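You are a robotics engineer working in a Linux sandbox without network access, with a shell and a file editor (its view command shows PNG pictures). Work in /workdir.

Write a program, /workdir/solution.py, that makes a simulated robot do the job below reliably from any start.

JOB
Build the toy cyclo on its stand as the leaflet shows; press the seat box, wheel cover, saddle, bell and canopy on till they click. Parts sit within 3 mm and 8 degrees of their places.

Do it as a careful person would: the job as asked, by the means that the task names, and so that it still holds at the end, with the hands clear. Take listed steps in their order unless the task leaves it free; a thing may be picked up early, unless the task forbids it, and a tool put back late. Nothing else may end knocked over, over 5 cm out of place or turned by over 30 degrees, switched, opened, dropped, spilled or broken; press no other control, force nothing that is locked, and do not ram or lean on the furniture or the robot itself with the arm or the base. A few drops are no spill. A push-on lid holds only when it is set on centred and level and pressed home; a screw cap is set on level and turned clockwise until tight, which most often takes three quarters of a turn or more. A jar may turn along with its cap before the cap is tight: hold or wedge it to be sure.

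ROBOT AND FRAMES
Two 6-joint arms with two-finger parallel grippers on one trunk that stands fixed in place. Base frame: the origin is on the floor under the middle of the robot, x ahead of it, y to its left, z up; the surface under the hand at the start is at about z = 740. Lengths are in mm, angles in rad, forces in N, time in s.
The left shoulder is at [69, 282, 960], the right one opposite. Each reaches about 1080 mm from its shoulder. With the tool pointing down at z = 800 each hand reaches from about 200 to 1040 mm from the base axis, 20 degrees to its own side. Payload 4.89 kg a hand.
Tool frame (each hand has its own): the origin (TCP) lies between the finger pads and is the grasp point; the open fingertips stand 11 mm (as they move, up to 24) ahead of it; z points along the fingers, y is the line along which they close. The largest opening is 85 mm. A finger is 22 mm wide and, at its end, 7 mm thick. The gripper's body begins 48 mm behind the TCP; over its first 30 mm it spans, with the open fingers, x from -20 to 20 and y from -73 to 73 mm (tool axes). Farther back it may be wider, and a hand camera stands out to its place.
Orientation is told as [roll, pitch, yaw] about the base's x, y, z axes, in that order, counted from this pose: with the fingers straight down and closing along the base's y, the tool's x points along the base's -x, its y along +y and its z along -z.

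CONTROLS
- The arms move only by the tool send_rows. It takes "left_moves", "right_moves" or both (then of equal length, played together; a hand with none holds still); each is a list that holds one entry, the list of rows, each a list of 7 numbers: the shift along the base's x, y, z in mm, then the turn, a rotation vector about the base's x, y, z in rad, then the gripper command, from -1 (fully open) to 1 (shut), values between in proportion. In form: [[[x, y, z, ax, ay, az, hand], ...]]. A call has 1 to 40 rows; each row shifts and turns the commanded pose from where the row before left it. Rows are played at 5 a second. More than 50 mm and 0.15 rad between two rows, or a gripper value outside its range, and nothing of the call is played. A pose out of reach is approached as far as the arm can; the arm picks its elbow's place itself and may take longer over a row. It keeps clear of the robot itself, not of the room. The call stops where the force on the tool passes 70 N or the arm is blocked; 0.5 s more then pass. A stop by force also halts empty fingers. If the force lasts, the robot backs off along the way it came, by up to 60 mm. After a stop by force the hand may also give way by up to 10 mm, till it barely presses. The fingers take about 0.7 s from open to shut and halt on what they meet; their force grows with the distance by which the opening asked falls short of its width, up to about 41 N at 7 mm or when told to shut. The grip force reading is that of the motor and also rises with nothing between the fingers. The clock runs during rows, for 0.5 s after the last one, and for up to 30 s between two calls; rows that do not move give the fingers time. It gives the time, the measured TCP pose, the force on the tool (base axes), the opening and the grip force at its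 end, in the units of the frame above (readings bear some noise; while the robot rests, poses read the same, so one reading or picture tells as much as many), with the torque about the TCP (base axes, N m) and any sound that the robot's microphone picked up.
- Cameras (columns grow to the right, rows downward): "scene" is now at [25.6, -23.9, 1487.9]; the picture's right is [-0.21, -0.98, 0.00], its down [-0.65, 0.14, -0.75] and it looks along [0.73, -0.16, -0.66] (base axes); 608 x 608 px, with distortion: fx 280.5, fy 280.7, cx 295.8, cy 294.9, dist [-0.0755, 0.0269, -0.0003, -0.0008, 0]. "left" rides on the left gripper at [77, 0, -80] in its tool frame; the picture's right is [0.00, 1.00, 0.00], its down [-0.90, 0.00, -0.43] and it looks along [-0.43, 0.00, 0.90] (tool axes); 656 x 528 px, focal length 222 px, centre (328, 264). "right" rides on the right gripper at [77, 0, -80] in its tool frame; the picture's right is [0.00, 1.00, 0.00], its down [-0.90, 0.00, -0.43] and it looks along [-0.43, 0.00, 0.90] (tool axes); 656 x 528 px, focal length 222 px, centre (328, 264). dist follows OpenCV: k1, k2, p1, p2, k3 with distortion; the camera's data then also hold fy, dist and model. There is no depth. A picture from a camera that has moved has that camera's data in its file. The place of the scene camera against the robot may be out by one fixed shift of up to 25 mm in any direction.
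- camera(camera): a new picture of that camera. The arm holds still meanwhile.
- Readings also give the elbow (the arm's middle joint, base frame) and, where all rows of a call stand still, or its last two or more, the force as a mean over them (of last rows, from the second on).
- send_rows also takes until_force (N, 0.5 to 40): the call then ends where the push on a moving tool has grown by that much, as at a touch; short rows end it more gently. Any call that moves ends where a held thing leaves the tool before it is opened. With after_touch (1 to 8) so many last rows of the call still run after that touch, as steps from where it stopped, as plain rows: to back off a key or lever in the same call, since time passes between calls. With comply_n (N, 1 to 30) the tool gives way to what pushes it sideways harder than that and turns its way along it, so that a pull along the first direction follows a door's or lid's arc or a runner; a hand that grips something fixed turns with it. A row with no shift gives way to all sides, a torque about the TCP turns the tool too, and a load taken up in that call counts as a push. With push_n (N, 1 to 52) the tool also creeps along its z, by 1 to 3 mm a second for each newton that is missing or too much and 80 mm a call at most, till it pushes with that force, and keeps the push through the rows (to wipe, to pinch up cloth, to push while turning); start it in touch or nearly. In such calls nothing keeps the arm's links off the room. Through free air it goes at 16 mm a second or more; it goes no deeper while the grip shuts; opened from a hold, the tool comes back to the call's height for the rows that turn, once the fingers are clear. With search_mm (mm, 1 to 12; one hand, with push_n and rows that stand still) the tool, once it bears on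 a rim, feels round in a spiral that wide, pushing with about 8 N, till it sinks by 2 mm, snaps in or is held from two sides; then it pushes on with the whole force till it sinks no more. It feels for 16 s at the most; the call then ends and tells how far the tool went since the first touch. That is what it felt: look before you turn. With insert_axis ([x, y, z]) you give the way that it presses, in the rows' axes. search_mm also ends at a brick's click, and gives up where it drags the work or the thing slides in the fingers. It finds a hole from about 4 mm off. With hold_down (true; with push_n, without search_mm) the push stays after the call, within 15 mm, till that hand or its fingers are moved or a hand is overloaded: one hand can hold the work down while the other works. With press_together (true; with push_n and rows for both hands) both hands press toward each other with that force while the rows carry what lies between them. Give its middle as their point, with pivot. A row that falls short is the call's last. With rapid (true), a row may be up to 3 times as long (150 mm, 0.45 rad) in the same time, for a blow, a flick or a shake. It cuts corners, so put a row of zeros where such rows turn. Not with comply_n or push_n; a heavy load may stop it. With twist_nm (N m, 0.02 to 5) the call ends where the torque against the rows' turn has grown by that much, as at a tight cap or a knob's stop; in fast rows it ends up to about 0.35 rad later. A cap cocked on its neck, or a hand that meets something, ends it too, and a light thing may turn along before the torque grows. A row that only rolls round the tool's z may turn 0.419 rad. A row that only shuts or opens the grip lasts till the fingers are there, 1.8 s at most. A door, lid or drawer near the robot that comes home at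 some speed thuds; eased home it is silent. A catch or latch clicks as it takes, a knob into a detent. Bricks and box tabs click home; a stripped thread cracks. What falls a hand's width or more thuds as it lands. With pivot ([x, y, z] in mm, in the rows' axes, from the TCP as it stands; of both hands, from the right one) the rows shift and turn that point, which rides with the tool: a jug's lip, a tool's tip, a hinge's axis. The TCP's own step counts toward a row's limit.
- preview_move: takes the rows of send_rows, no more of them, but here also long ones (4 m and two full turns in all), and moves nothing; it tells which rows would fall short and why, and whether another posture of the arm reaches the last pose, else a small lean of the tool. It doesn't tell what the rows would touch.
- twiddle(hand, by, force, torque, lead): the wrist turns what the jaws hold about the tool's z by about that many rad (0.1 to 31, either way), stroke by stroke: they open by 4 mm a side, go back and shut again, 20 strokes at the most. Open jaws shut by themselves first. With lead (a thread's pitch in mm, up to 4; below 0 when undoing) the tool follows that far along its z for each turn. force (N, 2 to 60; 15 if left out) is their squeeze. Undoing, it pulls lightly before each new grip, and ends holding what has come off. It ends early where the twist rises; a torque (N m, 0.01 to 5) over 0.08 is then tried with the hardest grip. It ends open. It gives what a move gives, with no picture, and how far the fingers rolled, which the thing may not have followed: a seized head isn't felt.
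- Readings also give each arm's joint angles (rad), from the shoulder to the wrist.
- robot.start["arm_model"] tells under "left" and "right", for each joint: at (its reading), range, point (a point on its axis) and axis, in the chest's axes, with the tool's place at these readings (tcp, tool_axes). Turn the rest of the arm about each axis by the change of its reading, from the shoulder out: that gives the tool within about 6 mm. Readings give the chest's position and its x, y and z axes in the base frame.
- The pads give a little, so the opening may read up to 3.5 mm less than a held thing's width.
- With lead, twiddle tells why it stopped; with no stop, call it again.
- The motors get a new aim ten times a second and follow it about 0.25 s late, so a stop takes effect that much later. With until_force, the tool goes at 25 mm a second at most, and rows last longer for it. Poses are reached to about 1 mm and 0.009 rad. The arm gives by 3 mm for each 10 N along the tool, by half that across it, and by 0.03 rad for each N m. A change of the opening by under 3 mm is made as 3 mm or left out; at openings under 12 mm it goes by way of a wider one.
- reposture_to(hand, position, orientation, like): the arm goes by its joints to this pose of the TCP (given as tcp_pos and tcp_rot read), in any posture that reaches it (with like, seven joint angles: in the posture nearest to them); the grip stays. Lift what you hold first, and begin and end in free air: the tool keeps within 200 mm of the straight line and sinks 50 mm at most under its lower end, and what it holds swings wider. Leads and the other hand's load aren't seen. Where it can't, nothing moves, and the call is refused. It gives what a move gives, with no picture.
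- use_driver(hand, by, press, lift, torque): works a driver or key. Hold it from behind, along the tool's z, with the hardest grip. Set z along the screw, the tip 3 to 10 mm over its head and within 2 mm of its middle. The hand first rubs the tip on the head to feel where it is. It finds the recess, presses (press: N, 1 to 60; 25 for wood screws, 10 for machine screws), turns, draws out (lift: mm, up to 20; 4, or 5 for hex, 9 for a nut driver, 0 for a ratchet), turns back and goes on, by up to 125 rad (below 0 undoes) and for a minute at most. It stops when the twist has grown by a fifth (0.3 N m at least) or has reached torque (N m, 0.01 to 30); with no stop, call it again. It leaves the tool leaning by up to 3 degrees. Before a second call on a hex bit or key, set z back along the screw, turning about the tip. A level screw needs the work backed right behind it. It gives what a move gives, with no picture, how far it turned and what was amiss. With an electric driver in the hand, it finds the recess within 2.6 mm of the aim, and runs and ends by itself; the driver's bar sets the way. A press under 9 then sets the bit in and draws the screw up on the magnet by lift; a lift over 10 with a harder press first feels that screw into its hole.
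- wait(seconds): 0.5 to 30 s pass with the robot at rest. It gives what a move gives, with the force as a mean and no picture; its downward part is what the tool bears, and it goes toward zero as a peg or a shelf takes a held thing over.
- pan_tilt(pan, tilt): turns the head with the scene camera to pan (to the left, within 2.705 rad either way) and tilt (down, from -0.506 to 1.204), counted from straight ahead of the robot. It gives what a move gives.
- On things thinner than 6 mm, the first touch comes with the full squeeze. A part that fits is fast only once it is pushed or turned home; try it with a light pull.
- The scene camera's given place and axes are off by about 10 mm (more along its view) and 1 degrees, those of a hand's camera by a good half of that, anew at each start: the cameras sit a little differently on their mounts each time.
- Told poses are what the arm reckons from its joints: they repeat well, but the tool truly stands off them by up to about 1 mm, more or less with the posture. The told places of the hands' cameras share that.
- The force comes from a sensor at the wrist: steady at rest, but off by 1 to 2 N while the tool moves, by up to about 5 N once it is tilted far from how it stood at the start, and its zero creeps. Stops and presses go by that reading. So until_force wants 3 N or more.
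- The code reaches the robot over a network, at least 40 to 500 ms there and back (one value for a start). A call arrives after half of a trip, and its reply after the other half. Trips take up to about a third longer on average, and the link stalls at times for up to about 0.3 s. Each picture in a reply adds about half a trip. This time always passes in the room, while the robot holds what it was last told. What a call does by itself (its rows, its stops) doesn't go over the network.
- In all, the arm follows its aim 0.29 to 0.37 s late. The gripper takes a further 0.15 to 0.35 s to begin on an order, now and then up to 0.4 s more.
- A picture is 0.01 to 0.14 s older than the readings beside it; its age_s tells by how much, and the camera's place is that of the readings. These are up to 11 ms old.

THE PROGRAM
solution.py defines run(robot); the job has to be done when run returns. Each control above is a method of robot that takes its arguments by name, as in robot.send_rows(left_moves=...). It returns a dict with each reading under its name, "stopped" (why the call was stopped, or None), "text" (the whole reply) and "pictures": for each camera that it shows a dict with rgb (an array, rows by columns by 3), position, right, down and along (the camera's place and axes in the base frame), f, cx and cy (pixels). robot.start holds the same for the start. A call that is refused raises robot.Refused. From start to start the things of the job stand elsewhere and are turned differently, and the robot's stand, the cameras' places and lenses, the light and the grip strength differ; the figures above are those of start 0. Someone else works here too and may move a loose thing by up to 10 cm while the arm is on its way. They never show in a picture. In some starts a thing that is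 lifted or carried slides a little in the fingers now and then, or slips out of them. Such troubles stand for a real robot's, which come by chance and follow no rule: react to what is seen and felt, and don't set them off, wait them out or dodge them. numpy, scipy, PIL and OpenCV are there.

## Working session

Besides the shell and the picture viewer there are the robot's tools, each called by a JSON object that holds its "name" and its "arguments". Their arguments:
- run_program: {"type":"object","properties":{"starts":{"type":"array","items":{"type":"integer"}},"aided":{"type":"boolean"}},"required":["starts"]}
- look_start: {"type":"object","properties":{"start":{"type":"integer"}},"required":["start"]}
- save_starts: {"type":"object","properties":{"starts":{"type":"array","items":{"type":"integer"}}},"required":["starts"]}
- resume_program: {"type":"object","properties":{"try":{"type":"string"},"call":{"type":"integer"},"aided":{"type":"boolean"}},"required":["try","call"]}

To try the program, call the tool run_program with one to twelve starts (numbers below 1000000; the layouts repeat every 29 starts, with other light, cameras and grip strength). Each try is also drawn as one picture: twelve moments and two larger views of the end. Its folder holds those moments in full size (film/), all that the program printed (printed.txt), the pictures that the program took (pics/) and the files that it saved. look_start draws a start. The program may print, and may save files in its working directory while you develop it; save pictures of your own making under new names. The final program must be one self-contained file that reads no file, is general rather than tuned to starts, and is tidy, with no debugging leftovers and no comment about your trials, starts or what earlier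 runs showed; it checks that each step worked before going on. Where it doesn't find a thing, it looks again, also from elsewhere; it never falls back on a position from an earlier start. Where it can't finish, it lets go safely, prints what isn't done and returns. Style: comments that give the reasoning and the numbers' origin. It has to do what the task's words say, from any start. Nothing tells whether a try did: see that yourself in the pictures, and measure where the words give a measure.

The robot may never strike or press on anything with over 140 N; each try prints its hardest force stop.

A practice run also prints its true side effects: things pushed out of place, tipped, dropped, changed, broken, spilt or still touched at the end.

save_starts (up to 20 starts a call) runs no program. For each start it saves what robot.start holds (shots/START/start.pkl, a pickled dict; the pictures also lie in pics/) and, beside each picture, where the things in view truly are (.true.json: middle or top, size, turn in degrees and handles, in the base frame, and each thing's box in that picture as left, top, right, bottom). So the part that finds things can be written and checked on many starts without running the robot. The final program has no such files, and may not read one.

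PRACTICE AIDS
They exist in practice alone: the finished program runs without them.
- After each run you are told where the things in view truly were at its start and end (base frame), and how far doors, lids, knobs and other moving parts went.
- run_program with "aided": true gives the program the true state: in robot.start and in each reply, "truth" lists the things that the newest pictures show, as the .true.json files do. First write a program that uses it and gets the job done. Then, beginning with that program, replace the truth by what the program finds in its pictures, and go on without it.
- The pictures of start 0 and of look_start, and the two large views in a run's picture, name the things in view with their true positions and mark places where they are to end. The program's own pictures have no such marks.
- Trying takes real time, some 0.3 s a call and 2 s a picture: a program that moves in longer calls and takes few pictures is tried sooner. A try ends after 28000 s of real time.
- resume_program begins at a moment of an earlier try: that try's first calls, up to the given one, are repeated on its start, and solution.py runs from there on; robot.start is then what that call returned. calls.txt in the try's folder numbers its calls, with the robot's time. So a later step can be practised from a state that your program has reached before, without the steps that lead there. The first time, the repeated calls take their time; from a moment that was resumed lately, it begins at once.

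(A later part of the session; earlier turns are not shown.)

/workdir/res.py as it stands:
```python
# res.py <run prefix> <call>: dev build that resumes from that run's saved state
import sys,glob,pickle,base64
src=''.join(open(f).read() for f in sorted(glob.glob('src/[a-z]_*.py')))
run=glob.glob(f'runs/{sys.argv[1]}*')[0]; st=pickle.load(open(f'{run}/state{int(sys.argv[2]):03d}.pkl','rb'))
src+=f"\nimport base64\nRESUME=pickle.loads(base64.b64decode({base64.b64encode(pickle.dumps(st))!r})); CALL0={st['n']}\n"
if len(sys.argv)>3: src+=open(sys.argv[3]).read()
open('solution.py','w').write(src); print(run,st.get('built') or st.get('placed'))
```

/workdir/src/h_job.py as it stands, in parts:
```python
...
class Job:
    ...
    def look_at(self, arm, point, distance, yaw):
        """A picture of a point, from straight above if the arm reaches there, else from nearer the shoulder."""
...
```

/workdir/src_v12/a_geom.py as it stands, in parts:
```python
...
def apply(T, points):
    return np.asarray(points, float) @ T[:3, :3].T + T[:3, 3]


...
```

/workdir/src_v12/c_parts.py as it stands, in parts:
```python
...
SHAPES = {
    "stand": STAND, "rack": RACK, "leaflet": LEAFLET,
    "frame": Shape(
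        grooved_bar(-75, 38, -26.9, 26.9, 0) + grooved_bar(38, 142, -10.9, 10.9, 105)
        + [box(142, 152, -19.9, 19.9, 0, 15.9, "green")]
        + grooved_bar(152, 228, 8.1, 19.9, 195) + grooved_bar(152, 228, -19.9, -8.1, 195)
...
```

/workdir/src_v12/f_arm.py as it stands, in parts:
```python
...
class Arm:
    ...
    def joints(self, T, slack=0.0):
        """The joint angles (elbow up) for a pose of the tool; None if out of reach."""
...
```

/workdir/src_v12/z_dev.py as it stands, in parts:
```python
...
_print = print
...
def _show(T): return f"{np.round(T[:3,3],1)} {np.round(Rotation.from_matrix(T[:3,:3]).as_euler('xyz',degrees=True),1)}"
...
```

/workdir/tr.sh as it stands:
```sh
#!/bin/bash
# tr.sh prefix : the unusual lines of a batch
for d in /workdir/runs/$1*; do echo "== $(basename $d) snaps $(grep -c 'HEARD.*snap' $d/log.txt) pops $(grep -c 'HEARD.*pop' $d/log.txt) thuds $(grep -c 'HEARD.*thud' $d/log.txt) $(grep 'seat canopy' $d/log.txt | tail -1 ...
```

```bash
cd /workdir; grep -n "" runs/055_start161/log.txt | cut -c1-230 | sed -n 14,70p; ./tr.sh 055 2>&1 | cut -c1-250
```

```text
14:   [149] SLID [ 0.36 -0.09  3.32] [ 0.02  0.07 -0.12] shift [-0.25 -0.28  0.51] sup 0.59/35 0.83/70 0.83/70 0.83/69 0.30/-9 0.33/-9 of 138
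15:   HEARD 171 snap 22
16:[173] footrest: left FINAL w=53.6 open 74/74 tilt 0/0 cost 1.3 at [786.  91.] (0.1s)
17:   [189] touch 4 N at [-0.31 -0.25  8.24]
18:[193] saddle: right via [380.  -47.8 740. ] [ 0.  0. 90.] w=43.2 open 63/63 tilt 45/45 cost 7.2 at [ 606. -503.] (0.1s)
19:[210] saddle: right FINAL w=43.2 open 63/63 tilt 0/0 cost 0.9 at [380. -48.] (0.1s)
20:   HEARD 236 snap 16
21:[237] seat pad: right FINAL w=49.6 open 70/64 tilt 0/0 cost 1.4 at [ 511. -430.] (0.2s)
22:   HEARD 246 thud 
23:   STOP 246 stopped in row 10 (right hand): the held thing left the tool; the commanded pose is now the measured [ 511.8 -430.5  768.9] [  0.    0.  -92.6]
24:seat pad: stopped in row 10 (right hand): the held thing left the tool; the commanded pose is now the measured one
25:   [256] find seat pad (3 views, 3t, 3s) area 0.97 edges 0.95/196 [ 511.4 -425.   740. ] [  0.    0.  -80.2] mid [ 511. -425.  748.] {}
26:   [263] find seat pad (3 views, 3t, 3s) area 0.96 edges 0.96/325 [ 511.8 -425.1  739.5] [-0.2 -0.3  9.9] mid [ 512. -425.  748.] {}
27:[263] seat pad: right FINAL w=49.6 open 70/64 tilt 0/0 cost 1.4 at [ 512. -425.] (0.2s)
28:[283] handlebar: right FINAL w=19.8 open 40/40 tilt 0/0 cost 2.1 at [ 716. -409.] (0.2s)
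29:   HEARD 293 thud 
30:   STOP 293 stopped in row 4 (right hand): the held thing left the tool; the commanded pose is now the measured  [ 660.8 -178.3  912.1] [   0.2   -0.1 -171. ]
31:handlebar: stopped in row 4 (right hand): the held thing left the tool; the commanded pose is now the measured one
32:   [303] find handlebar (3 views, 4t, 3s) area 0.39 edges 0.74/351 [ 655.8 -169.9  739.8] [   0.    -0.  -166.5] mid [ 656. -170.  784.] {}
33:[303] handlebar: right FINAL w=19.8 open 40/40 tilt 0/0 cost 2.0 at [ 656. -170.] (0.5s)
34:handlebar: the handlebar has slipped from its grasp
35:   [320] touch 5 N at [ 0.68 -0.1   1.81]
36:   [330] find handlebar (3 views, 4t, 2s) area 0.43 edges 0.76/379 [379.4 -25.2 739.4] [  -0.    -0.3 -160.5] mid [380. -25. 784.] {}
37:[330] handlebar: right FINAL w=19.8 open 40/40 tilt 0/0 cost 2.8 at [379. -25.] (0.7s)
38:[348] bell: right FINAL w=17.9 open 38/38 tilt 0/0 cost 1.5 at [ 366. -183.] (3.8s)
39:   [361] grip [ 0.19  0.08 -0.12] [-0.03  0.07  0.01] shift [ 0.37 -0.48  0.03] sup 0.44/1 0.45/2 0.40/0 0.34/-2 0.27/-4 0.30/-3 of 30
40:   HEARD 371 snap 8
41:[372] backrest: right FINAL w=53.8 open 74/74 tilt 0/0 cost 0.9 at [ 432. -301.] (0.1s)
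42:backrest: the backrest has slipped from its grasp
43:   [384] touch 5 N at [-0.11  0.75 18.94]
44:   [394] find backrest (3 views, 6t, 3s) area 0.89 edges 0.74/277 [ 477.4 -346.3  739.9] [ 0.  -0.  66.4] mid [ 476. -349.  785.] {}
45:[394] backrest: right FINAL w=53.8 open 74/74 tilt 0/0 cost 0.9 at [ 477. -346.] (0.0s)
46:   HEARD 403 thud 
47:   STOP 403 stopped in row 18 (right hand): the held thing left the tool; the commanded pose is now the measured [ 477.4 -346.5  768.4] [ 0.  -0.  66.7]
48:backrest: stopped in row 18 (right hand): the held thing left the tool; the commanded pose is now the measured one
49:   [413] find backrest (3 views, 6t, 3s) area 0.88 edges 0.72/282 [ 489.  -331.2  739. ] [-0.3 -1.1 78.3] mid [ 488. -334.  784.] {}
50:[413] backrest: right FINAL w=53.8 open 74/74 tilt 1/0 cost 1.6 at [ 489. -331.] (0.1s)
51:   [429] touch 4 N at [-0.19  0.19  4.42]
52:[433] canopy: right FINAL w=53.8 open 74/74 tilt 0/0 cost 1.3 at [ 740. -190.] (0.1s)
53:   HEARD 452 snap 16
54:   [457] seat canopy [-0.36  0.66 -0.17] [-0.29 -0.47 -1.59] sup 0.95/571
55:   [460] seat canopy [-0.26  0.24 -0.25] [-0.64  0.13 -0.08] sup 0.95/340
56:The cyclo is built.
57:calls 463 sim 1090s real 1100s off: []
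== 055_start157 snaps 5 pops 0 thuds 0 [-0.73  1.73 -1.  ] [-0.56  0.32 -0.58] sup 0.89/304
== 055_start158 snaps 5 pops 0 thuds 0 [-0.42  0.43 -0.82] [-0.53  0.42  0.07] sup 0.93/335
== 055_start159 snaps 5 pops 0 thuds 0 [-0.4   0.59 -0.84] [-0.08  0.07 -0.37] sup 0.96/308
== 055_start160 snaps 5 pops 0 thuds 0 [-0.36 -0.05 -0.73] [-0.65  0.15  0.83] sup 0.96/371
== 055_start161 snaps 5 pops 0 thuds 3 [-0.26  0.24 -0.25] [-0.64  0.13 -0.08] sup 0.95/340
== 055_start162 snaps 5 pops 0 thuds 0 [-0.3   0.15 -0.43] [-0.45  0.27  0.31] sup 0.95/322
== 055_start163 snaps 5 pops 0 thuds 1 [-0.31  0.92 -0.38] [-0.32  0.08 -0.77] sup 0.96/332
== 055_start164 snaps 5 pops 0 thuds 0 [-0.3   0.52 -0.59] [-0.48  0.1  -0.33] sup 0.94/347
```

```bash
cd /workdir; awk '($1>=304 && $1<=325) || ($1>=373 && $1<=390)' runs/055_start161/track.txt; ls runs/055_start161/look3[0-9]*.pkl | sed 's/.*look//' | tr '\n' ' '
```

```text
304 right 0 0 0.0 0.0 0.0 644.2 -117.1 949.9 0.3 -1.0 1.6 40.5
305 right 0 0 11.572 -52.766 -46.076 655.8 -170.0 903.6 0.8 -1.3 1.2 40.5
307 right 0 0 0.063 0.366 -19.795 655.9 -169.8 884.8 1.3 -2.0 2.0 40.5
308 right 0 0 -0.039 0.166 -50.995 656.2 -169.6 833.3 0.6 -2.2 1.1 40.5
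310 right 0 0 0.0 0.0 0.0 656.1 -169.8 834.4 0.5 -2.5 0.8 20.0
311 right 0 0 0.0 0.0 38.0 655.9 -169.7 871.8 0.5 -1.1 0.3 20.0
312 right 0 0 -32.775 62.841 134.665 623.1 -107.1 1006.3 0.5 -1.7 0.3 20.0
313 right 0 0 -53.854 77.198 -0.007 569.3 -29.9 1006.5 0.6 -1.3 1.1 5.9
314 right 0 0 -0.0 -0.0 -20.0 569.3 -29.7 986.6 0.4 -1.7 0.7 5.9
315 right 0 0 0.0 0.0 0.0 569.3 -29.7 986.8 0.3 -1.8 0.8 5.9
316 right 0 0 0.0 0.0 69.0 569.2 -29.4 1055.8 0.2 -1.1 0.0 5.9
317 right 0 0 -103.211 9.787 5.314 466.4 -19.8 1061.1 0.4 -1.4 0.9 5.9
318 right 0 0 -85.969 -5.458 -106.789 380.5 -24.7 954.0 0.7 -1.7 0.6 5.9
319 right 0 0 0.0 0.0 -50.738 380.1 -24.8 903.3 0.3 -1.4 1.3 5.9
320 right 1 0 -0.08 -0.271 -58.713 380.6 -24.8 846.4 0.3 -1.9 1.0 5.9
321 right 1 0 -0.58 -0.271 -13.313 380.7 -24.8 846.4 0.5 -1.6 0.7 5.9
322 right 0 0 0.0 0.0 0.0 380.7 -24.8 846.3 0.8 -1.9 0.7 40.0
323 right 0 0 0.003 0.001 70.0 380.2 -25.0 916.3 0.0 -0.9 0.8 40.0
324 right 0 0 0.0 0.0 0.0 380.2 -25.0 916.2 0.3 -0.9 0.6 85.3
325 right 0 0 -6.999 -39.418 33.8 373.8 -64.3 950.6 -0.8 -1.7 0.6 85.3
373 right 0 0 0.0 0.0 0.0 569.0 -29.5 977.7 0.6 -1.5 0.9 74.0
374 right 0 0 -137.353 -271.552 -94.722 431.6 -301.9 882.8 0.1 -2.0 1.3 73.7
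376 right 0 0 0.46 0.788 -19.834 431.8 -300.8 863.3 0.2 -1.3 1.5 74.0
377 right 0 0 0.25 -0.307 -50.334 432.2 -301.0 812.7 0.6 -1.7 1.5 73.7
379 right 0 0 0.0 0.0 0.0 432.2 -301.0 813.0 0.6 -1.8 1.5 54.0
380 right 0 0 0.0 0.0 29.0 432.2 -301.0 842.4 0.5 -1.4 1.6 44.8
381 right 0 0 0.0 0.0 0.0 432.2 -301.0 842.4 0.6 -1.8 2.0 44.8
382 right 0 0 0.0 0.0 69.0 432.0 -301.1 911.0 0.4 -1.1 0.4 44.8
383 right 0 0 49.035 -46.537 -28.837 481.7 -347.4 881.7 0.2 -2.0 1.2 44.8
384 right 1 0 -0.665 -0.237 -58.537 480.9 -346.9 842.1 0.8 -1.5 2.5 44.8
385 right 1 0 0.135 -0.737 -30.437 480.8 -346.9 842.1 0.9 -1.5 2.3 44.8
386 right 0 0 0.0 0.0 0.0 480.8 -346.9 842.1 0.7 -1.5 1.3 74.0
387 right 0 0 0.015 -0.006 70.0 480.5 -347.0 912.3 0.8 -1.6 1.2 74.0
388 right 0 0 0.0 0.0 0.0 480.6 -347.0 912.3 1.0 -2.3 1.4 85.3
389 right 0 0 -7.399 -42.418 37.7 473.2 -389.7 950.2 0.6 -1.1 0.9 85.3
301.pkl 303.pkl 306.pkl 309.pkl 326.pkl 328.pkl 330.pkl 333.pkl 336.pkl 340.pkl 343.pkl 348.pkl 351.pkl 354.pkl 358.pkl 361.pkl 366.pkl 375.pkl 378.pkl 390.pkl 392.pkl 394.pkl 397.pkl 
```

```bash
cd /workdir; cp -r src src_v13
```

```text
(no output)
```

{"name": "run_program", "arguments": {"starts": [165,166,167,168,169,170,171,172]}}

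```text
start 165: the program ran to its end; ended at 806 s after 355 calls; force stops 0; side effects: none; picture: runs/056_start165/film.png
truly, at the start (base frame, mm): cyclo frame middle [774.0, 222.0, 753.0], turned -1.0 degrees; front wheel pair middle [815.0, 325.0, 786.0], turned -90.0 degrees; pedal crank middle [625.0, 326.0, 786.0], turned -90.0 degrees; single wheel middle [710.0, 326.0, 786.0], turned -90.0 degrees; footrest middle [822.0, -316.0, 760.0], turned -152.0 degrees; handlebar middle [654.0, -391.0, 784.0], turned -96.0 degrees; seat pad middle [538.0, -468.0, 748.0], turned -92.0 degrees; backrest middle [613.0, -264.0, 784.0], turned -83.0 degrees; seat box middle [809.0, -96.0, 759.0], turned -87.0 degrees; wheel cover middle [565.0, -145.0, 761.0], turned -79.0 degrees; saddle middle [764.0, -466.0, 753.0], turned 120.0 degrees; bell middle [942.0, -413.0, 748.0], turned 39.0 degrees; canopy middle [543.0, 102.0, 749.0], turned -2.0 degrees; leaflet middle [1017.0, -53.0, 873.0], turned -82.0 degrees
truly, at the end (base frame, mm): cyclo frame middle [670.0, -45.0, 797.0], turned -90.0 degrees; front wheel pair middle [670.0, 32.0, 795.0], turned -91.0 degrees; pedal crank middle [670.0, -74.0, 795.0], turned -91.0 degrees; single wheel middle [670.0, -163.0, 795.0], turned -90.0 degrees; footrest middle [671.0, 93.0, 820.0], turned -90.0 degrees; handlebar middle [670.0, -30.0, 844.0], turned 90.0 degrees; seat pad middle [670.0, 38.0, 837.0], turned -90.0 degrees; backrest middle [670.0, 6.0, 873.0], turned -91.0 degrees; seat box middle [670.0, 30.0, 819.0], turned -90.0 degrees; wheel cover middle [669.0, -163.0, 821.0], turned 90.0 degrees; saddle middle [670.0, -71.0, 834.0], turned -90.0 degrees; bell middle [670.0,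 -30.0, 888.0], turned -65.0 degrees; canopy middle [671.0, 37.0, 918.0], turned -92.0 degrees
The cyclo is built.
calls 355 sim 806s real 902s off: []

start 166: the program ran to its end; ended at 942 s after 409 calls; force stops 0; side effects: none; picture: runs/056_start166/film.png
truly, at the start (base frame, mm): cyclo frame middle [571.0, 41.0, 753.0], turned 43.0 degrees; front wheel pair middle [865.0, 274.0, 786.0], turned -90.0 degrees; pedal crank middle [675.0, 276.0, 786.0], turned -90.0 degrees; single wheel middle [760.0, 276.0, 786.0], turned -90.0 degrees; footrest middle [767.0, -377.0, 760.0], turned 87.0 degrees; handlebar middle [711.0, -519.0, 784.0], turned -62.0 degrees; seat pad middle [890.0, -363.0, 748.0], turned 8.0 degrees; backrest middle [562.0, -388.0, 784.0], turned 106.0 degrees; seat box middle [880.0, -195.0, 759.0], turned -12.0 degrees; wheel cover middle [663.0, -353.0, 761.0], turned 148.0 degrees; saddle middle [617.0, -206.0, 753.0], turned -28.0 degrees; bell middle [887.0, -464.0, 748.0], turned 48.0 degrees; canopy middle [868.0, -72.0, 749.0], turned 54.0 degrees
truly, at the end (base frame, mm): cyclo frame middle [720.0, -95.0, 797.0], turned -90.0 degrees; front wheel pair middle [720.0, -18.0, 795.0], turned -90.0 degrees; pedal crank middle [720.0, -124.0, 795.0], turned -90.0 degrees; single wheel middle [720.0, -213.0, 795.0], turned -90.0 degrees; footrest middle [721.0, 43.0, 820.0], turned -90.0 degrees; handlebar middle [720.0, -81.0, 844.0], turned -90.0 degrees; seat pad middle [721.0, -13.0, 837.0], turned -90.0 degrees; backrest middle [720.0, -45.0, 873.0], turned -91.0 degrees; seat box middle [720.0, -21.0, 819.0], turned -90.0 degrees; wheel cover middle [720.0, -213.0, 821.0], turned 90.0 degrees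; saddle middle [720.0, -121.0, 834.0], turned -90.0 degrees; bell middle [720.0, -81.0, 888.0], turned -123.0 degrees; canopy middle [721.0, -13.0, 918.0], turned -91.0 degrees
seat box: the seat box isn't where it was
bell: the bell isn't recognised in the fingers
The cyclo is built.
calls 409 sim 942s real 1098s off: []

start 167: the program ran to its end; ended at 996 s after 434 calls; force stops 0; side effects: none; picture: runs/056_start167/film.png
truly, at the start (base frame, mm): cyclo frame middle [925.0, 169.0, 753.0], turned 4.0 degrees; front wheel pair middle [965.0, 275.0, 786.0], turned -90.0 degrees; pedal crank middle [775.0, 276.0, 786.0], turned -90.0 degrees; single wheel middle [860.0, 276.0, 786.0], turned -90.0 degrees; footrest middle [648.0, -122.0, 760.0], turned 83.0 degrees; handlebar middle [811.0, -507.0, 784.0], turned -109.0 degrees; seat pad middle [743.0, -344.0, 748.0], turned -25.0 degrees; backrest middle [611.0, -198.0, 784.0], turned -1.0 degrees; seat box middle [940.0, -354.0, 759.0], turned 65.0 degrees; wheel cover middle [928.0, -212.0, 761.0], turned -95.0 degrees; saddle middle [931.0, -493.0, 753.0], turned 147.0 degrees; bell middle [985.0, -268.0, 748.0], turned 175.0 degrees; canopy middle [934.0, 5.0, 749.0], turned 177.0 degrees
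truly, at the end (base frame, mm): cyclo frame middle [820.0, -94.0, 797.0], turned -90.0 degrees; front wheel pair middle [819.0, -17.0, 795.0], turned -90.0 degrees; pedal crank middle [820.0, -122.0, 795.0], turned 90.0 degrees; single wheel middle [820.0, -212.0, 795.0], turned 90.0 degrees; footrest middle [820.0, 44.0, 820.0], turned -90.0 degrees; handlebar middle [820.0, -79.0, 844.0], turned -90.0 degrees; seat pad middle [820.0, -11.0, 837.0], turned -90.0 degrees; backrest middle [820.0, -44.0, 873.0], turned -91.0 degrees; seat box middle [820.0, -19.0, 819.0], turned -90.0 degrees; wheel cover middle [819.0, -212.0, 821.0], turned -90.0 degrees; saddle middle [820.0, -120.0, 834.0], turned -90.0 degrees; bell middle [820.0, -79.0, 888.0], turned 152.0 degrees; canopy middle [821.0, -12.0, 918.0], turned -91.0 degrees
saddle: no free way for the right arm
saddle: no free way for the right arm
saddle: no free way for the right arm
saddle: no free way for the right arm
saddle: no free way for the right arm
saddle: no free way for the right arm
saddle: no free way for the right arm
saddle: no free way for the right arm
saddle: no free way for the right arm
saddle: no free way for the right arm
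saddle: no free way for the right arm
saddle: no free way for the right arm
saddle: no free way for the right arm
saddle: no free way for the right arm
The cyclo is built.
calls 434 sim 996s real 1088s off: []

start 168: the program ran to its end; ended at 819 s after 389 calls; force stops 0; side effects: none; picture: runs/056_start168/film.png
truly, at the start (base frame, mm): cyclo frame middle [551.0, 203.0, 753.0], turned 18.0 degrees; front wheel pair middle [765.0, 374.0, 786.0], turned -90.0 degrees; pedal crank middle [575.0, 376.0, 786.0], turned -90.0 degrees; single wheel middle [660.0, 376.0, 786.0], turned -90.0 degrees; footrest middle [766.0, -102.0, 760.0], turned 104.0 degrees; handlebar middle [610.0, -263.0, 784.0], turned -108.0 degrees; seat pad middle [620.0, -421.0, 748.0], turned 0.0 degrees; backrest middle [799.0, -331.0, 784.0], turned -141.0 degrees; seat box middle [467.0, -376.0, 759.0], turned 109.0 degrees; wheel cover middle [497.0, -142.0, 761.0], turned 76.0 degrees; saddle middle [426.0, -267.0, 753.0], turned -78.0 degrees; bell middle [699.0, -327.0, 748.0], turned 54.0 degrees; canopy middle [752.0, 185.0, 749.0], turned 92.0 degrees
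truly, at the end (base frame, mm): cyclo frame middle [620.0, 5.0, 797.0], turned -90.0 degrees; front wheel pair middle [620.0, 82.0, 795.0], turned -90.0 degrees; pedal crank middle [620.0, -23.0, 795.0], turned -90.0 degrees; single wheel middle [620.0, -113.0, 795.0], turned -89.0 degrees; footrest middle [621.0, 142.0, 820.0], turned -90.0 degrees; handlebar middle [621.0, 19.0, 844.0], turned -90.0 degrees; seat pad middle [621.0, 88.0, 837.0], turned -90.0 degrees; backrest middle [621.0, 55.0, 873.0], turned -91.0 degrees; seat box middle [620.0, 80.0, 819.0], turned -90.0 degrees; wheel cover middle [620.0, -113.0, 821.0], turned -90.0 degrees; saddle middle [620.0, -21.0, 834.0], turned -90.0 degrees; bell middle [621.0, 19.0, 888.0], turned -93.0 degrees; canopy middle [622.0, 87.0, 918.0], turned -91.0 degrees
saddle: the saddle isn't where it was
The cyclo is built.
calls 389 sim 819s real 910s off: []

start 169: the program ran to its end; ended at 1390 s after 567 calls; force stops 0; side effects: none; picture: runs/056_start169/film.png
truly, at the start (base frame, mm): cyclo frame middle [551.0, 155.0, 753.0], turned 172.0 degrees; front wheel pair middle [815.0, 275.0, 786.0], turned -90.0 degrees; pedal crank middle [625.0, 276.0, 786.0], turned -90.0 degrees; single wheel middle [710.0, 276.0, 786.0], turned -90.0 degrees; footrest middle [828.0, -343.0, 760.0], turned -12.0 degrees; handlebar middle [762.0, -418.0, 784.0], turned -81.0 degrees; seat pad middle [810.0, -487.0, 748.0], turned 107.0 degrees; backrest middle [483.0, -269.0, 784.0], turned 12.0 degrees; seat box middle [555.0, -171.0, 759.0], turned 80.0 degrees; wheel cover middle [731.0, -339.0, 761.0], turned 91.0 degrees; saddle middle [542.0, -501.0, 753.0], turned -1.0 degrees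; bell middle [661.0, -604.0, 748.0], turned 154.0 degrees; canopy middle [794.0, -5.0, 749.0], turned -93.0 degrees
truly, at the end (base frame, mm): cyclo frame middle [670.0, -94.0, 797.0], turned -90.0 degrees; front wheel pair middle [671.0, -18.0, 795.0], turned -90.0 degrees; pedal crank middle [669.0, -123.0, 795.0], turned -90.0 degrees; single wheel middle [670.0, -212.0, 795.0], turned -90.0 degrees; footrest middle [670.0, 43.0, 820.0], turned -90.0 degrees; handlebar middle [670.0, -79.0, 844.0], turned 90.0 degrees; seat pad middle [670.0, -12.0, 837.0], turned 180.0 degrees; backrest middle [670.0, -44.0, 873.0], turned -91.0 degrees; seat box middle [670.0, -20.0, 819.0], turned -90.0 degrees; wheel cover middle [669.0, -213.0, 821.0], turned 90.0 degrees; saddle middle [670.0, -121.0, 834.0], turned -90.0 degrees; bell middle [670.0, -79.0, 888.0], turned 157.0 degrees; canopy middle [671.0, -12.0, 918.0], turned -91.0 degrees
wheel cover: the fingers closed to 0 mm, not 47, on the wheel cover
footrest: row 13 (right hand): SLIP
footrest: the footrest isn't recognised in the fingers
seat pad: row 9 (right hand): SLIP
handlebar: row 3 (right hand): SLIP
The cyclo is built.
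calls 567 sim 1390s real 1451s off: []

start 170: the program ran to its end; ended at 862 s after 400 calls; force stops 0; side effects: none; picture: runs/056_start170/film.png
truly, at the start (base frame, mm): cyclo frame middle [714.0, 210.0, 753.0], turned -167.0 degrees; front wheel pair middle [865.0, 374.0, 786.0], turned -90.0 degrees; pedal crank middle [675.0, 376.0, 786.0], turned -90.0 degrees; single wheel middle [760.0, 376.0, 786.0], turned -90.0 degrees; footrest middle [925.0, 65.0, 760.0], turned 8.0 degrees; handlebar middle [904.0, -286.0, 784.0], turned -112.0 degrees; seat pad middle [810.0, -439.0, 748.0], turned 43.0 degrees; backrest middle [935.0, -159.0, 784.0], turned 136.0 degrees; seat box middle [841.0, -132.0, 759.0], turned 93.0 degrees; wheel cover middle [619.0, -180.0, 761.0], turned -45.0 degrees; saddle middle [529.0, -59.0, 753.0], turned 66.0 degrees; bell middle [813.0, -212.0, 748.0], turned 135.0 degrees; canopy middle [549.0, 57.0, 749.0], turned 87.0 degrees
truly, at the end (base frame, mm): cyclo frame middle [720.0, 6.0, 797.0], turned -90.0 degrees; front wheel pair middle [721.0, 82.0, 795.0], turned -91.0 degrees; pedal crank middle [720.0, -23.0, 795.0], turned -90.0 degrees; single wheel middle [719.0, -113.0, 795.0], turned -91.0 degrees; footrest middle [720.0, 143.0, 820.0], turned -90.0 degrees; handlebar middle [720.0, 21.0, 844.0], turned -90.0 degrees; seat pad middle [721.0, 89.0, 837.0], turned 0.0 degrees; backrest middle [720.0, 56.0, 873.0], turned -91.0 degrees; seat box middle [720.0, 80.0, 819.0], turned -90.0 degrees; wheel cover middle [719.0, -113.0, 821.0], turned 89.0 degrees; saddle middle [720.0, -21.0, 834.0], turned -90.0 degrees; bell middle [720.0, 21.0, 888.0], turned 142.0 degrees;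 canopy middle [721.0, 88.0, 918.0], turned -92.0 degrees
saddle: row 35 (right hand): SLIP
bell: the fingers closed to 0 mm, not 18, on the bell
The cyclo is built.
calls 400 sim 862s real 939s off: []

start 171: the program ran to its end; ended at 792 s after 358 calls; force stops 0; side effects: none; picture: runs/056_start171/film.png
truly, at the start (base frame, mm): cyclo frame middle [641.0, 241.0, 753.0], turned -9.0 degrees; front wheel pair middle [765.0, 374.0, 786.0], turned -90.0 degrees; pedal crank middle [575.0, 376.0, 786.0], turned -90.0 degrees; single wheel middle [660.0, 376.0, 786.0], turned -90.0 degrees; footrest middle [838.0, 5.0, 760.0], turned -75.0 degrees; handlebar middle [803.0, -299.0, 784.0], turned -105.0 degrees; seat pad middle [768.0, -109.0, 748.0], turned 42.0 degrees; backrest middle [624.0, -288.0, 784.0], turned 167.0 degrees; seat box middle [431.0, -273.0, 759.0], turned 107.0 degrees; wheel cover middle [580.0, -404.0, 761.0], turned -52.0 degrees; saddle middle [710.0, -257.0, 753.0], turned 161.0 degrees; bell middle [427.0, -183.0, 748.0], turned 172.0 degrees; canopy middle [756.0, 89.0, 749.0], turned -9.0 degrees
truly, at the end (base frame, mm): cyclo frame middle [620.0, 6.0, 797.0], turned -90.0 degrees; front wheel pair middle [619.0, 83.0, 795.0], turned -90.0 degrees; pedal crank middle [620.0, -23.0, 795.0], turned -90.0 degrees; single wheel middle [620.0, -113.0, 795.0], turned -90.0 degrees; footrest middle [620.0, 143.0, 820.0], turned -90.0 degrees; handlebar middle [621.0, 21.0, 844.0], turned 90.0 degrees; seat pad middle [620.0, 88.0, 837.0], turned -90.0 degrees; backrest middle [621.0, 56.0, 873.0], turned -91.0 degrees; seat box middle [620.0, 80.0, 819.0], turned -90.0 degrees; wheel cover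 middle [620.0, -113.0, 821.0], turned -90.0 degrees; saddle middle [620.0, -21.0, 834.0], turned -90.0 degrees; bell middle [621.0, 21.0, 888.0], turned -24.0 degrees; canopy middle [621.0, 88.0, 918.0], turned -92.0 degrees
The cyclo is built.
calls 358 sim 792s real 878s off: []

start 172: the program ran to its end; ended at 1243 s after 514 calls; force stops 0; side effects: none; picture: runs/056_start172/film.png
truly, at the start (base frame, mm): cyclo frame middle [694.0, 206.0, 753.0], turned -3.0 degrees; front wheel pair middle [765.0, 325.0, 786.0], turned -90.0 degrees; pedal crank middle [575.0, 326.0, 786.0], turned -90.0 degrees; single wheel middle [660.0, 326.0, 786.0], turned -90.0 degrees; footrest middle [499.0, -117.0, 760.0], turned 22.0 degrees; handlebar middle [650.0, -335.0, 784.0], turned -116.0 degrees; seat pad middle [800.0, -158.0, 748.0], turned -102.0 degrees; backrest middle [429.0, -154.0, 784.0], turned -168.0 degrees; seat box middle [540.0, -424.0, 759.0], turned -143.0 degrees; wheel cover middle [844.0, -297.0, 761.0], turned -66.0 degrees; saddle middle [519.0, -232.0, 753.0], turned 86.0 degrees; bell middle [622.0, -279.0, 748.0], turned 108.0 degrees; canopy middle [469.0, 56.0, 749.0], turned -11.0 degrees; leaflet middle [1000.0, -78.0, 873.0], turned -90.0 degrees
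truly, at the end (base frame, mm): cyclo frame middle [620.0, -44.0, 797.0], turned -90.0 degrees; front wheel pair middle [619.0, 32.0, 795.0], turned -91.0 degrees; pedal crank middle [619.0, -72.0, 795.0], turned -90.0 degrees; single wheel middle [620.0, -162.0, 795.0], turned -90.0 degrees; footrest middle [620.0, 94.0, 820.0], turned -90.0 degrees; handlebar middle [619.0, -29.0, 844.0], turned 90.0 degrees; seat pad middle [619.0, 38.0, 837.0], turned 90.0 degrees; backrest middle [619.0, 6.0, 873.0], turned -91.0 degrees; seat box middle [620.0, 31.0, 819.0], turned -90.0 degrees; wheel cover middle [620.0, -162.0, 821.0], turned 90.0 degrees; saddle middle [620.0, -70.0, 834.0], turned -91.0 degrees; bell middle [619.0, -29.0, 888.0], turned -78.0 degrees; canopy middle [620.0, 38.0, 918.0], turned -91.0 degrees
frame: row 31 (left hand): SLIP
footrest: row 12 (right hand): SLIP
saddle: the saddle lies otherwise than planned
saddle: the saddle lies otherwise than planned
saddle: the saddle lies otherwise than planned
saddle: the saddle lies otherwise than planned
saddle: row 5 (right hand): SLIP
seat pad: the seat pad lies otherwise than planned
backrest: row 3 (right hand): SLIP
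canopy: row 7 (left hand): SLIP
The cyclo is built.
calls 514 sim 1243s real 1359s off: []
```

```bash
cd /workdir; grep -n "saddle" runs/056_start167/log.txt | cut -c1-200; echo; grep -n "" runs/056_start172/log.txt | cut -c1-220 | sed -n '/saddle/,/handlebar/p' | head -40; ls runs/056_start167/state*
```

```text
15:[212] saddle: right via [682.2 -91.4 749.9] [85.2  0.   0. ] w=37.8 open 58/58 tilt 13/12 cost 2.0 at [ 910. -520.] (0.7s)
16:   [235] find saddle (3 views, 6t, 3s) area 0.85 edges 0.61/311 [680.  -92.9 753.1] [89.6 -9.5 -0.3] mid [ 678. -127.  753.] {}
17:[235] saddle: left via [722.3 145.4 742.6] [ 15.   0. 135.] w=37.8 open 58/58 tilt 17/60 cost 7.3 at [680. -93.] (0.4s)
18:   [260] find saddle (3 views, 6t, 3s) area 0.85 edges 0.80/213 [721.9 145.1 740. ] [ -0.1   0.  135.5] mid [723. 144. 774.] {}
19:[260] saddle: right FINAL w=43.2 open 63/63 tilt 0/0 cost 1.3 at [722. 145.] (0.0s)
20:saddle: no free way for the right arm
21:[262] saddle: right FINAL w=43.2 open 63/63 tilt 0/0 cost 1.3 at [722. 145.] (0.0s)
22:saddle: no free way for the right arm
23:[264] saddle: right FINAL w=43.2 open 63/63 tilt 0/0 cost 2.0 at [722. 145.] (0.1s)
24:saddle: no free way for the right arm
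25:[266] saddle: right FINAL w=43.2 open 63/63 tilt 0/0 cost 2.0 at [722. 145.] (0.1s)
26:saddle: no free way for the right arm
27:[268] saddle: right FINAL w=43.2 open 63/63 tilt 0/0 cost 2.7 at [722. 145.] (0.2s)
28:saddle: no free way for the right arm
29:[270] saddle: right FINAL w=43.2 open 63/63 tilt 0/0 cost 2.7 at [722. 145.] (0.1s)
30:saddle: no free way for the right arm
31:[272] saddle: right FINAL w=43.2 open 63/63 tilt 0/0 cost 3.4 at [722. 145.] (0.1s)
32:saddle: no free way for the right arm
33:[274] saddle: right FINAL w=43.2 open 63/63 tilt 0/0 cost 3.4 at [722. 145.] (0.1s)
34:saddle: no free way for the right arm
35:[276] saddle: right FINAL w=43.2 open 63/63 tilt 0/0 cost 4.1 at [722. 145.] (0.1s)
36:saddle: no free way for the right arm
37:[278] saddle: right FINAL w=43.2 open 63/63 tilt 0/0 cost 4.1 at [722. 145.] (0.1s)
38:saddle: no free way for the right arm
39:[280] saddle: right FINAL w=43.2 open 63/63 tilt 0/0 cost 4.8 at [722. 145.] (0.1s)
40:saddle: no free way for the right arm
41:[282] saddle: right FINAL w=43.2 open 63/63 tilt 0/0 cost 4.8 at [722. 145.] (0.1s)
42:saddle: no free way for the right arm
43:[284] saddle: right FINAL w=43.2 open 63/63 tilt 0/0 cost 5.5 at [722. 145.] (0.2s)
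44:saddle: no free way for the right arm
45:[286] saddle: right FINAL w=43.2 open 63/63 tilt 0/0 cost 5.5 at [722. 145.] (0.2s)
46:saddle: no free way for the right arm
47:[288] saddle: left FINAL w=43.2 open 63/63 tilt 30/30 cost 6.1 at [722. 145.] (0.7s)

28:[262] saddle: right via [ 506.6 -348.4  740. ] [ 0.  0. 45.] w=10 open 24/30 tilt 37/53 cost 10.5 at [ 485. -228.] (0.6s)
29:   [265] find saddle (1 views, 6t, 1s) area 0.81 edges 0.55/116 [ 486.2 -234.6  754.5] [91.3 -8.3 91.6] mid [ 520. -236.  753.] {}
30:saddle: the saddle lies otherwise than planned
31:[265] saddle: right via [ 506.6 -348.4  740. ] [ 0.  0. 45.] w=10 open 17/30 tilt 40/53 cost 11.7 at [ 486. -235.] (0.3s)
32:   [268] find saddle (1 views, 6t, 1s) area 0.89 edges 0.59/100 [ 486.7 -233.9  750.1] [83.8 -7.9 91.4] mid [ 520. -236.  753.] {}
33:saddle: the saddle lies otherwise than planned
34:[268] saddle: right via [ 502.8 -350.   740. ] [  0.   0. 180.] w=43.2 open 50/63 tilt 25/60 cost 11.0 at [ 487. -234.] (0.7s)
35:   [271] find saddle (1 views, 6t, 1s) area 0.86 edges 0.56/138 [ 486.  -234.7  754.5] [91.2 -7.7 91.3] mid [ 520. -236.  753.] {}
36:saddle: the saddle lies otherwise than planned
37:[271] saddle: right via [ 506.6 -348.4  740. ] [ 0.  0. 45.] w=10 open 17/30 tilt 39/53 cost 13.0 at [ 486. -235.] (0.3s)
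38:   [274] find saddle (1 views, 6t, 1s) area 0.87 edges 0.56/97 [ 486.5 -234.1  750.3] [84.6 -7.9 91.6] mid [ 520. -236.  753.] {}
39:saddle: the saddle lies otherwise than planned
40:[274] saddle: right via [ 506.6 -348.4  740. ] [ 0.  0. 45.] w=10 open 30/30 tilt 33/53 cost 13.0 at [ 487. -234.] (0.7s)
41:   [277] find saddle (1 views, 6t, 1s) area 0.85 edges 0.56/131 [ 485.8 -233.9  753.1] [ 89.4 -10.6  91.2] mid [ 520. -235.  753.] {}
42:   STOP 283 stopped in row 5 (right hand): the held thing left the tool; the commanded pose is now the measured  [ 485.7 -233.5  787.7] [ 88.8 -10.5  91.6]
43:saddle: stopped in row 5 (right hand): the held thing left the tool; the commanded pose is now the measured one
44:   [293] find saddle (3 views, 6t, 3s) area 0.70 edges 0.66/284 [ 480.5 -227.6  752.3] [89.4 -9.9 63.7] mid [ 510. -245.  752.] {}
45:[293] saddle: right via [ 506.6 -348.4  740. ] [ 0.  0. 45.] w=10 open 30/30 tilt 38/53 cost 15.2 at [ 480. -228.] (0.3s)
46:[309] saddle: right FINAL w=43.2 open 63/63 tilt 0/0 cost 0.9 at [ 507. -348.] (0.0s)
47:   [312] find saddle (1 views, 1, 0s) area 0.86 edges 0.88/93 [ 504.8 -347.3  740. ] [-0.   0.  45.5] mid [ 503. -349.  774.] {}
48:   [325] touch 4 N at [0.04 0.47 7.1 ]
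49:   [326] touch 6 N at [0.04 0.47 7.  ]
50:   HEARD 344 snap 22
51:[345] seat pad: right FINAL w=49.6 open 70/64 tilt 0/0 cost 1.4 at [ 800. -158.] (0.2s)
52:   [348] find seat pad (1 views, 1, 0s) area 0.99 edges 0.92/96 [ 809.8 -160.1  740. ] [-0. -0. -3.] mid [ 810. -160.  748.] {}
53:seat pad: the seat pad lies otherwise than planned
54:[348] seat pad: right FINAL w=49.6 open 70/64 tilt 0/0 cost 1.4 at [ 810. -160.] (0.2s)
55:   [360] grip [ 0.39 -0.27  1.51] [0.08 0.38 0.09] shift [0.23 0.91 0.41] sup 0.82/32 of 89
56:   [365] touch 4 N at [0.42 0.04 7.93]
57:[369] handlebar: right FINAL w=19.8 open 40/40 tilt 0/0 cost 2.1 at [ 650. -334.] (0.3s)
runs/056_start167/state028.pkl
runs/056_start167/state044.pkl
runs/056_start167/state065.pkl
runs/056_start167/state084.pkl
runs/056_start167/state104.pkl
runs/056_start167/state123.pkl
runs/056_start167/state144.pkl
runs/056_start167/state151.pkl
runs/056_start167/state175.pkl
runs/056_start167/state191.pkl
runs/056_start167/state212.pkl
runs/056_start167/state228.pkl
runs/056_start167/state235.pkl
runs/056_start167/state253.pkl
runs/056_start167/state260.pkl
runs/056_start167/state262.pkl
runs/056_start167/state264.pkl
runs/056_start167/state266.pkl
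runs/056_start167/state268.pkl
runs/056_start167/state270.pkl
runs/056_start167/state272.pkl
runs/056_start167/state274.pkl
runs/056_start167/state276.pkl
runs/056_start167/state278.pkl
runs/056_start167/state280.pkl
runs/056_start167/state282.pkl
runs/056_start167/state284.pkl
runs/056_start167/state286.pkl
runs/056_start167/state288.pkl
runs/056_start167/state308.pkl
runs/056_start167/state318.pkl
runs/056_start167/state337.pkl
runs/056_start167/state355.pkl
runs/056_start167/state374.pkl
runs/056_start167/state382.pkl
runs/056_start167/state402.pkl
runs/056_start167/state428.pkl
```

```bash
cd /workdir; grep -n "" runs/056_start166/log.txt | cut -c1-220 | sed -n '/bell: /,/backrest/p' | head -20; echo; grep -n "" runs/056_start169/log.txt | cut -c1-220 | sed -n '/footrest: /,/saddle/p' | head -30
```

```text
26:[295] bell: right FINAL w=17.9 open 38/38 tilt 0/0 cost 1.5 at [ 888. -465.] (1.8s)
27:   [308] grip [ 0.17 -0.14  0.48] [ 0.03 -0.01 -0.01] shift [ 1.33 -0.51  0.  ] sup 0.20/-6 0.22/-5 0.10/-8 0.17/-6 0.11/-9 0.18/-7 of 31
28:bell: the bell isn't recognised in the fingers
29:   [323] find bell (3 views, 3t, 3s) area 0.68 edges 0.76/124 [ 888.1 -464.6  740.1] [ -0.    0.  -26.5] mid [ 888. -465.  748.] {}
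30:   [330] find bell (3 views, 3t, 3s) area 0.81 edges 0.76/178 [ 887.8 -464.3  740.3] [ 0.  -0.  80.3] mid [ 888. -464.  749.] {}
31:[330] bell: right FINAL w=17.9 open 38/38 tilt 0/0 cost 1.5 at [ 888. -464.] (1.7s)
32:   HEARD 356 snap 12
33:[357] backrest: right FINAL w=53.8 open 74/74 tilt 0/0 cost 0.9 at [ 561. -386.] (0.0s)

16:[211] footrest: right FINAL w=53.6 open 59/74 tilt 0/0 cost 2.3 at [ 832. -344.] (0.2s)
17:   HEARD 222 thud 
18:   STOP 222 stopped in row 13 (right hand): the held thing left the tool; the commanded pose is now the measured [ 831.9 -344.2  768.4] [  0.1   0.  -12.3]
19:footrest: stopped in row 13 (right hand): the held thing left the tool; the commanded pose is now the measured one
20:   [232] find footrest (3 views, 6t, 2s) area 0.70 edges 0.82/203 [ 797.1 -322.9  740.1] [  0.   -0.  -27.1] mid [ 794. -321.  760.] {}
21:[232] footrest: right FINAL w=53.6 open 74/74 tilt 0/0 cost 1.4 at [ 797. -323.] (0.0s)
22:   [245] SLID [ 1.96  0.41 -1.65] [-0.01  0.98 -0.08] shift [0.6  0.07 0.02] sup 0.43/22 0.57/45 0.59/44 0.53/34 0.17/-66 0.05/-45 of 82
23:   [248] grip [-0.63  0.12  0.04] [-0.03 -0.08 -0.03] shift [ 0.38  0.27 -0.  ] sup 0.23/31 0.48/38 0.56/32 0.50/40 0.03/-41 0.29/-16 of 88
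24:footrest: the footrest isn't recognised in the fingers
25:   [252] SLID [-1.39 -0.2   1.31] [-0.01 -0.07  0.11] shift [-0.19 -0.08  0.13] sup 0.61/34 0.78/58 0.04/-40 0.52/-0 0.19/-71 0.04/-37 of 92
26:   [263] find footrest (3 views, 6t, 3s) area 0.63 edges 0.77/210 [ 796.9 -323.4  740. ] [  0.    0.  -26.8] mid [ 793. -322.  760.] {}
27:[263] footrest: right FINAL w=53.6 open 74/74 tilt 0/0 cost 2.1 at [ 797. -323.] (0.1s)
28:[281] saddle: right via [ 505.  -122.8  740. ] [ 0.  0. 90.] w=43.2 open 63/63 tilt 46/45 cost 7.2 at [ 545. -468.] (0.2s)
```

```bash
cd /workdir; awk '($1>=226 && $1<=292)' runs/056_start167/track.txt | cut -c1-110 | sed -n '1,8p;18,36p'; cat dev.py | head -40
```

```text
226 right 1 0 0.133 0.136 -11.328 682.5 -94.8 768.6 0.4 -0.7 0.1 38.1
227 right 0 0 0.0 0.0 0.0 682.5 -94.8 768.6 0.5 -1.3 -0.2 58.1
228 right 0 0 0.0 0.0 70.0 682.5 -94.6 838.8 0.4 -1.1 -0.9 58.1
229 right 0 0 0.0 0.0 0.0 682.6 -94.6 838.8 0.1 -0.9 -0.6 85.3
230 right 0 0 -9.399 -69.818 111.2 672.3 -163.9 950.2 -0.1 -0.2 -0.3 85.3
232 right 0 0 -32.3 38.9 -0.2 640.5 -124.9 950.1 0.0 -0.4 -0.5 85.3
234 right 0 0 32.701 39.318 -0.1 672.9 -85.8 950.1 0.4 -0.5 -0.1 85.3
236 right 0 0 -272.9 -404.2 109.9 399.8 -489.3 1059.8 0.4 -0.4 0.0 85.3
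248 left 0 0 0.0 0.0 -58.7 712.5 135.1 794.3 -2.2 -0.6 -0.9 38.1
250 left 0 0 -0.312 0.409 -18.56 712.3 135.6 775.7 -2.5 -0.8 -1.0 38.1
251 left 1 0 -0.112 -0.091 -11.46 712.3 135.5 765.3 -2.2 -0.6 -0.8 38.1
252 left 0 0 0.0 0.0 0.0 712.3 135.5 765.4 -2.3 -0.6 -0.9 58.1
253 left 0 0 0.0 0.0 70.0 712.0 135.5 835.5 -2.3 -0.4 -1.7 58.1
254 left 0 0 0.0 0.0 0.0 712.1 135.5 835.6 -2.4 -0.6 -1.8 85.3
255 left 0 0 11.101 -24.918 114.4 712.1 135.6 926.4 -2.3 -0.3 -1.4 85.3
257 left 0 0 -22.1 14.4 23.6 712.1 135.5 926.1 -2.3 -0.4 -1.5 85.3
259 left 0 0 11.101 53.918 23.9 712.1 135.5 926.1 -2.5 -0.3 -1.5 85.3
261 left 0 0 -312.1 354.5 133.9 712.0 135.5 927.3 -2.6 -0.4 -1.5 85.3
262 right 0 0 0.0 0.0 0.0 399.7 -489.8 1059.7 0.5 -0.5 -0.2 63.2
263 left 0 0 -312.0 354.5 132.7 712.0 135.5 927.3 -2.3 -0.4 -1.5 85.3
264 right 0 0 0.0 0.0 0.0 399.7 -489.8 1059.7 0.3 -0.5 -0.4 63.2
265 left 0 0 -312.0 354.5 132.7 712.0 135.5 927.2 -2.4 -0.3 -1.6 85.3
266 right 0 0 0.0 0.0 0.0 399.7 -489.8 1059.7 0.2 -0.4 -0.4 63.2
267 left 0 0 -312.0 354.5 132.8 712.0 135.5 927.3 -2.3 -0.2 -1.6 85.3
268 right 0 0 0.0 0.0 0.0 399.7 -489.8 1059.7 0.0 -0.5 -0.3 63.2
269 left 0 0 -312.0 354.5 132.7 712.0 135.5 927.3 -2.4 -0.2 -1.7 85.3
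270 right 0 0 0.0 0.0 0.0 399.7 -489.8 1059.7 0.3 -0.4 -0.4 63.2
import pickle,glob,json,sys,os,time
for _f in sorted(glob.glob('/workdir/src/[a-y]_*.py')): exec(compile(open(_f).read(),_f,'exec'))
np.set_printoptions(precision=2,suppress=True,linewidth=170)
def loadview(f):
    d=pickle.load(open(f,'rb')); side,p=list(d['pictures'].items())[0]
    v=View(p,side); v.d=d; v.name=os.path.basename(f)[:-4]; return v
def tile(ims,cols):
    h=max(i.shape[0] for i in ims); w=max(i.shape[1] for i in ims)
    ims=[np.pad(i,((0,h-i.shape[0]),(0,w-i.shape[1]),(0,0))) for i in ims]
    while len(ims)%cols: ims.append(np.zeros_like(ims[0]))
    return np.vstack([np.hstack(ims[i:i+cols]) for i in range(0,len(ims),cols)])
def yawpose(x,y,z,deg): return pose((x,y,z),rot(Z*deg*DEG))
def survey(s):
    out,te,ts=pickle.load(open(f'/workdir/runs/008_start{s}/survey.pkl','rb'))
    views=[]
    for side,p,tool,op in out:
        v=View(p,side); v.hand=[(hand_in_view(round(op)),tool)]; views.append(v)
    return views,te
def truth_poses(te):
    P={}
    for n,t in te.items():
        n={'cyclo frame':'frame'}.get(n,n); c=np.array(t['centre']); R=rot(Z*t['yaw']*DEG)
        if n=='leaflet':
            R=rot(Z*(t['yaw']-90)*DEG); P[n]=pose(np.r_[c[:2],740]+R@(96.5,0,0),R); continue
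        if n=='saddle' and t['tilt']>45: continue
        if n in('single wheel','pedal crank','front wheel pair'): P[n]=pose(c,R@rot(-15*DEG*Y)); continue
        m=SHAPES[n].middle
        P[n]=pose(np.r_[c[:2],740]-R@(m[0],m[1],0),R)
    if 'single wheel' in P: P['rack']=yawpose(*P['single wheel'][:2,3],740,-90)
    return P
def overlay(v,poses,S=1,crop=None,names=None):
    im=cv2.resize(v.rgb[:,:,::-1].clip(0,255).astype('u1'),None,fx=S,fy=S,interpolation=cv2.INTER_CUBIC)
    for n,T in poses.items():
        if names and n not in names: continue
        pts,ac,due,cr=outline(v,SHAPES[n],T,[(SHAPES[m],U) for m,U in poses.items() if m!=n])
        for p,c in zip((v.project(apply(T,pts))+0.5)*S,cr):
            x,y=int(p[0]),int(p[1]); im[y:y+1+(S>2),x:x+1+(S>2)]=(255,255,0) if c else (255,0,255)
    if crop is not None: im=im[int(crop[1]*S):int(crop[3]*S),int(crop[0]*S):int(crop[2]*S)]
    return im
def show(T): return f"{np.round(T[:3,3],1)} {np.round(Rotation.from_matrix(T[:3,:3]).as_euler('xyz',degrees=True),1)}"
```

```bash
cd /workdir; awk '($1>=284 && $1<=296)' runs/056_start167/track.txt | cut -c1-110; cat > ex.py <<'EOF'
def run(robot):
    j = Job(robot); arm = j.arms[0]
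    _print(robot.start['left_joint angles'], robot.start['left_tcp_pos'], robot.start['left_tcp_rot'], 'mine', arm.joints(arm.tool, 0.4))
    _print('range', np.array(robot.start['arm_model']['left']['range']).tolist()) if 'arm_model' in robot.start else 0
    send = robot.send_rows
    class R:
        Refused = robot.Refused
        def send_rows(s, **a):
            _print('PREVIEW', robot.preview_move(**a)['text'][:900])
            d = send(**a); _print('REPLY', d['text'][:1200]); return d
        def camera(s, **a): return robot.camera(**a)
    arm.robot = R()
    point = np.array([722.3, 145.4, 760]); point[:2] = apply(j.poses['saddle'], SHAPES['saddle'].middle)[:2] if 'saddle' in j.poses else j.lost['saddle'][0][:2]
    follow = arm.follow
    def f(poses, **o):
        for T in poses: _print('   ', _show(T), arm.joints(T, 0.4))
        return follow(poses, **o)
    arm.follow = f
    j.look_at(arm, point, 190, 1.4)
EOF
python res.py 056_start167 253 ex.py
```

```text
284 right 0 0 0.0 0.0 0.0 399.7 -489.8 1059.7 0.4 -0.5 -0.2 63.2
285 left 0 0 -312.2 354.6 25.5 712.2 135.4 1034.5 -1.8 -0.5 -1.6 85.3
286 right 0 0 0.0 0.0 0.0 399.7 -489.8 1059.7 0.6 -0.6 -0.1 63.2
287 left 0 0 -312.2 354.6 25.5 712.3 135.4 1034.5 -1.9 -0.2 -1.7 85.3
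288 right 0 0 0.0 0.0 0.0 399.7 -489.8 1059.7 0.3 -0.6 -0.3 63.2
289 left 0 0 0.0 0.0 0.0 712.3 135.4 1034.5 -1.9 -0.4 -1.7 63.2
290 left 0 0 15.537 12.698 -151.356 727.6 148.0 883.6 -0.7 -0.7 -0.8 63.2
292 left 0 0 0.632 0.417 -20.452 727.6 147.8 863.4 -0.8 -0.8 -0.4 63.2
293 left 0 0 0.655 0.595 -50.252 729.0 149.3 812.1 -0.8 -1.2 -0.3 63.2
295 left 0 0 -0.889 -0.836 1.12 728.9 148.6 813.2 -0.9 -1.1 -0.8 63.2
296 left 0 0 0.0 0.0 0.0 728.2 148.4 813.5 -0.4 -0.7 -0.9 44.0
runs/056_start167 ['frame', 'front wheel pair', 'pedal crank', 'single wheel', 'seat box', 'wheel cover', 'footrest']
```

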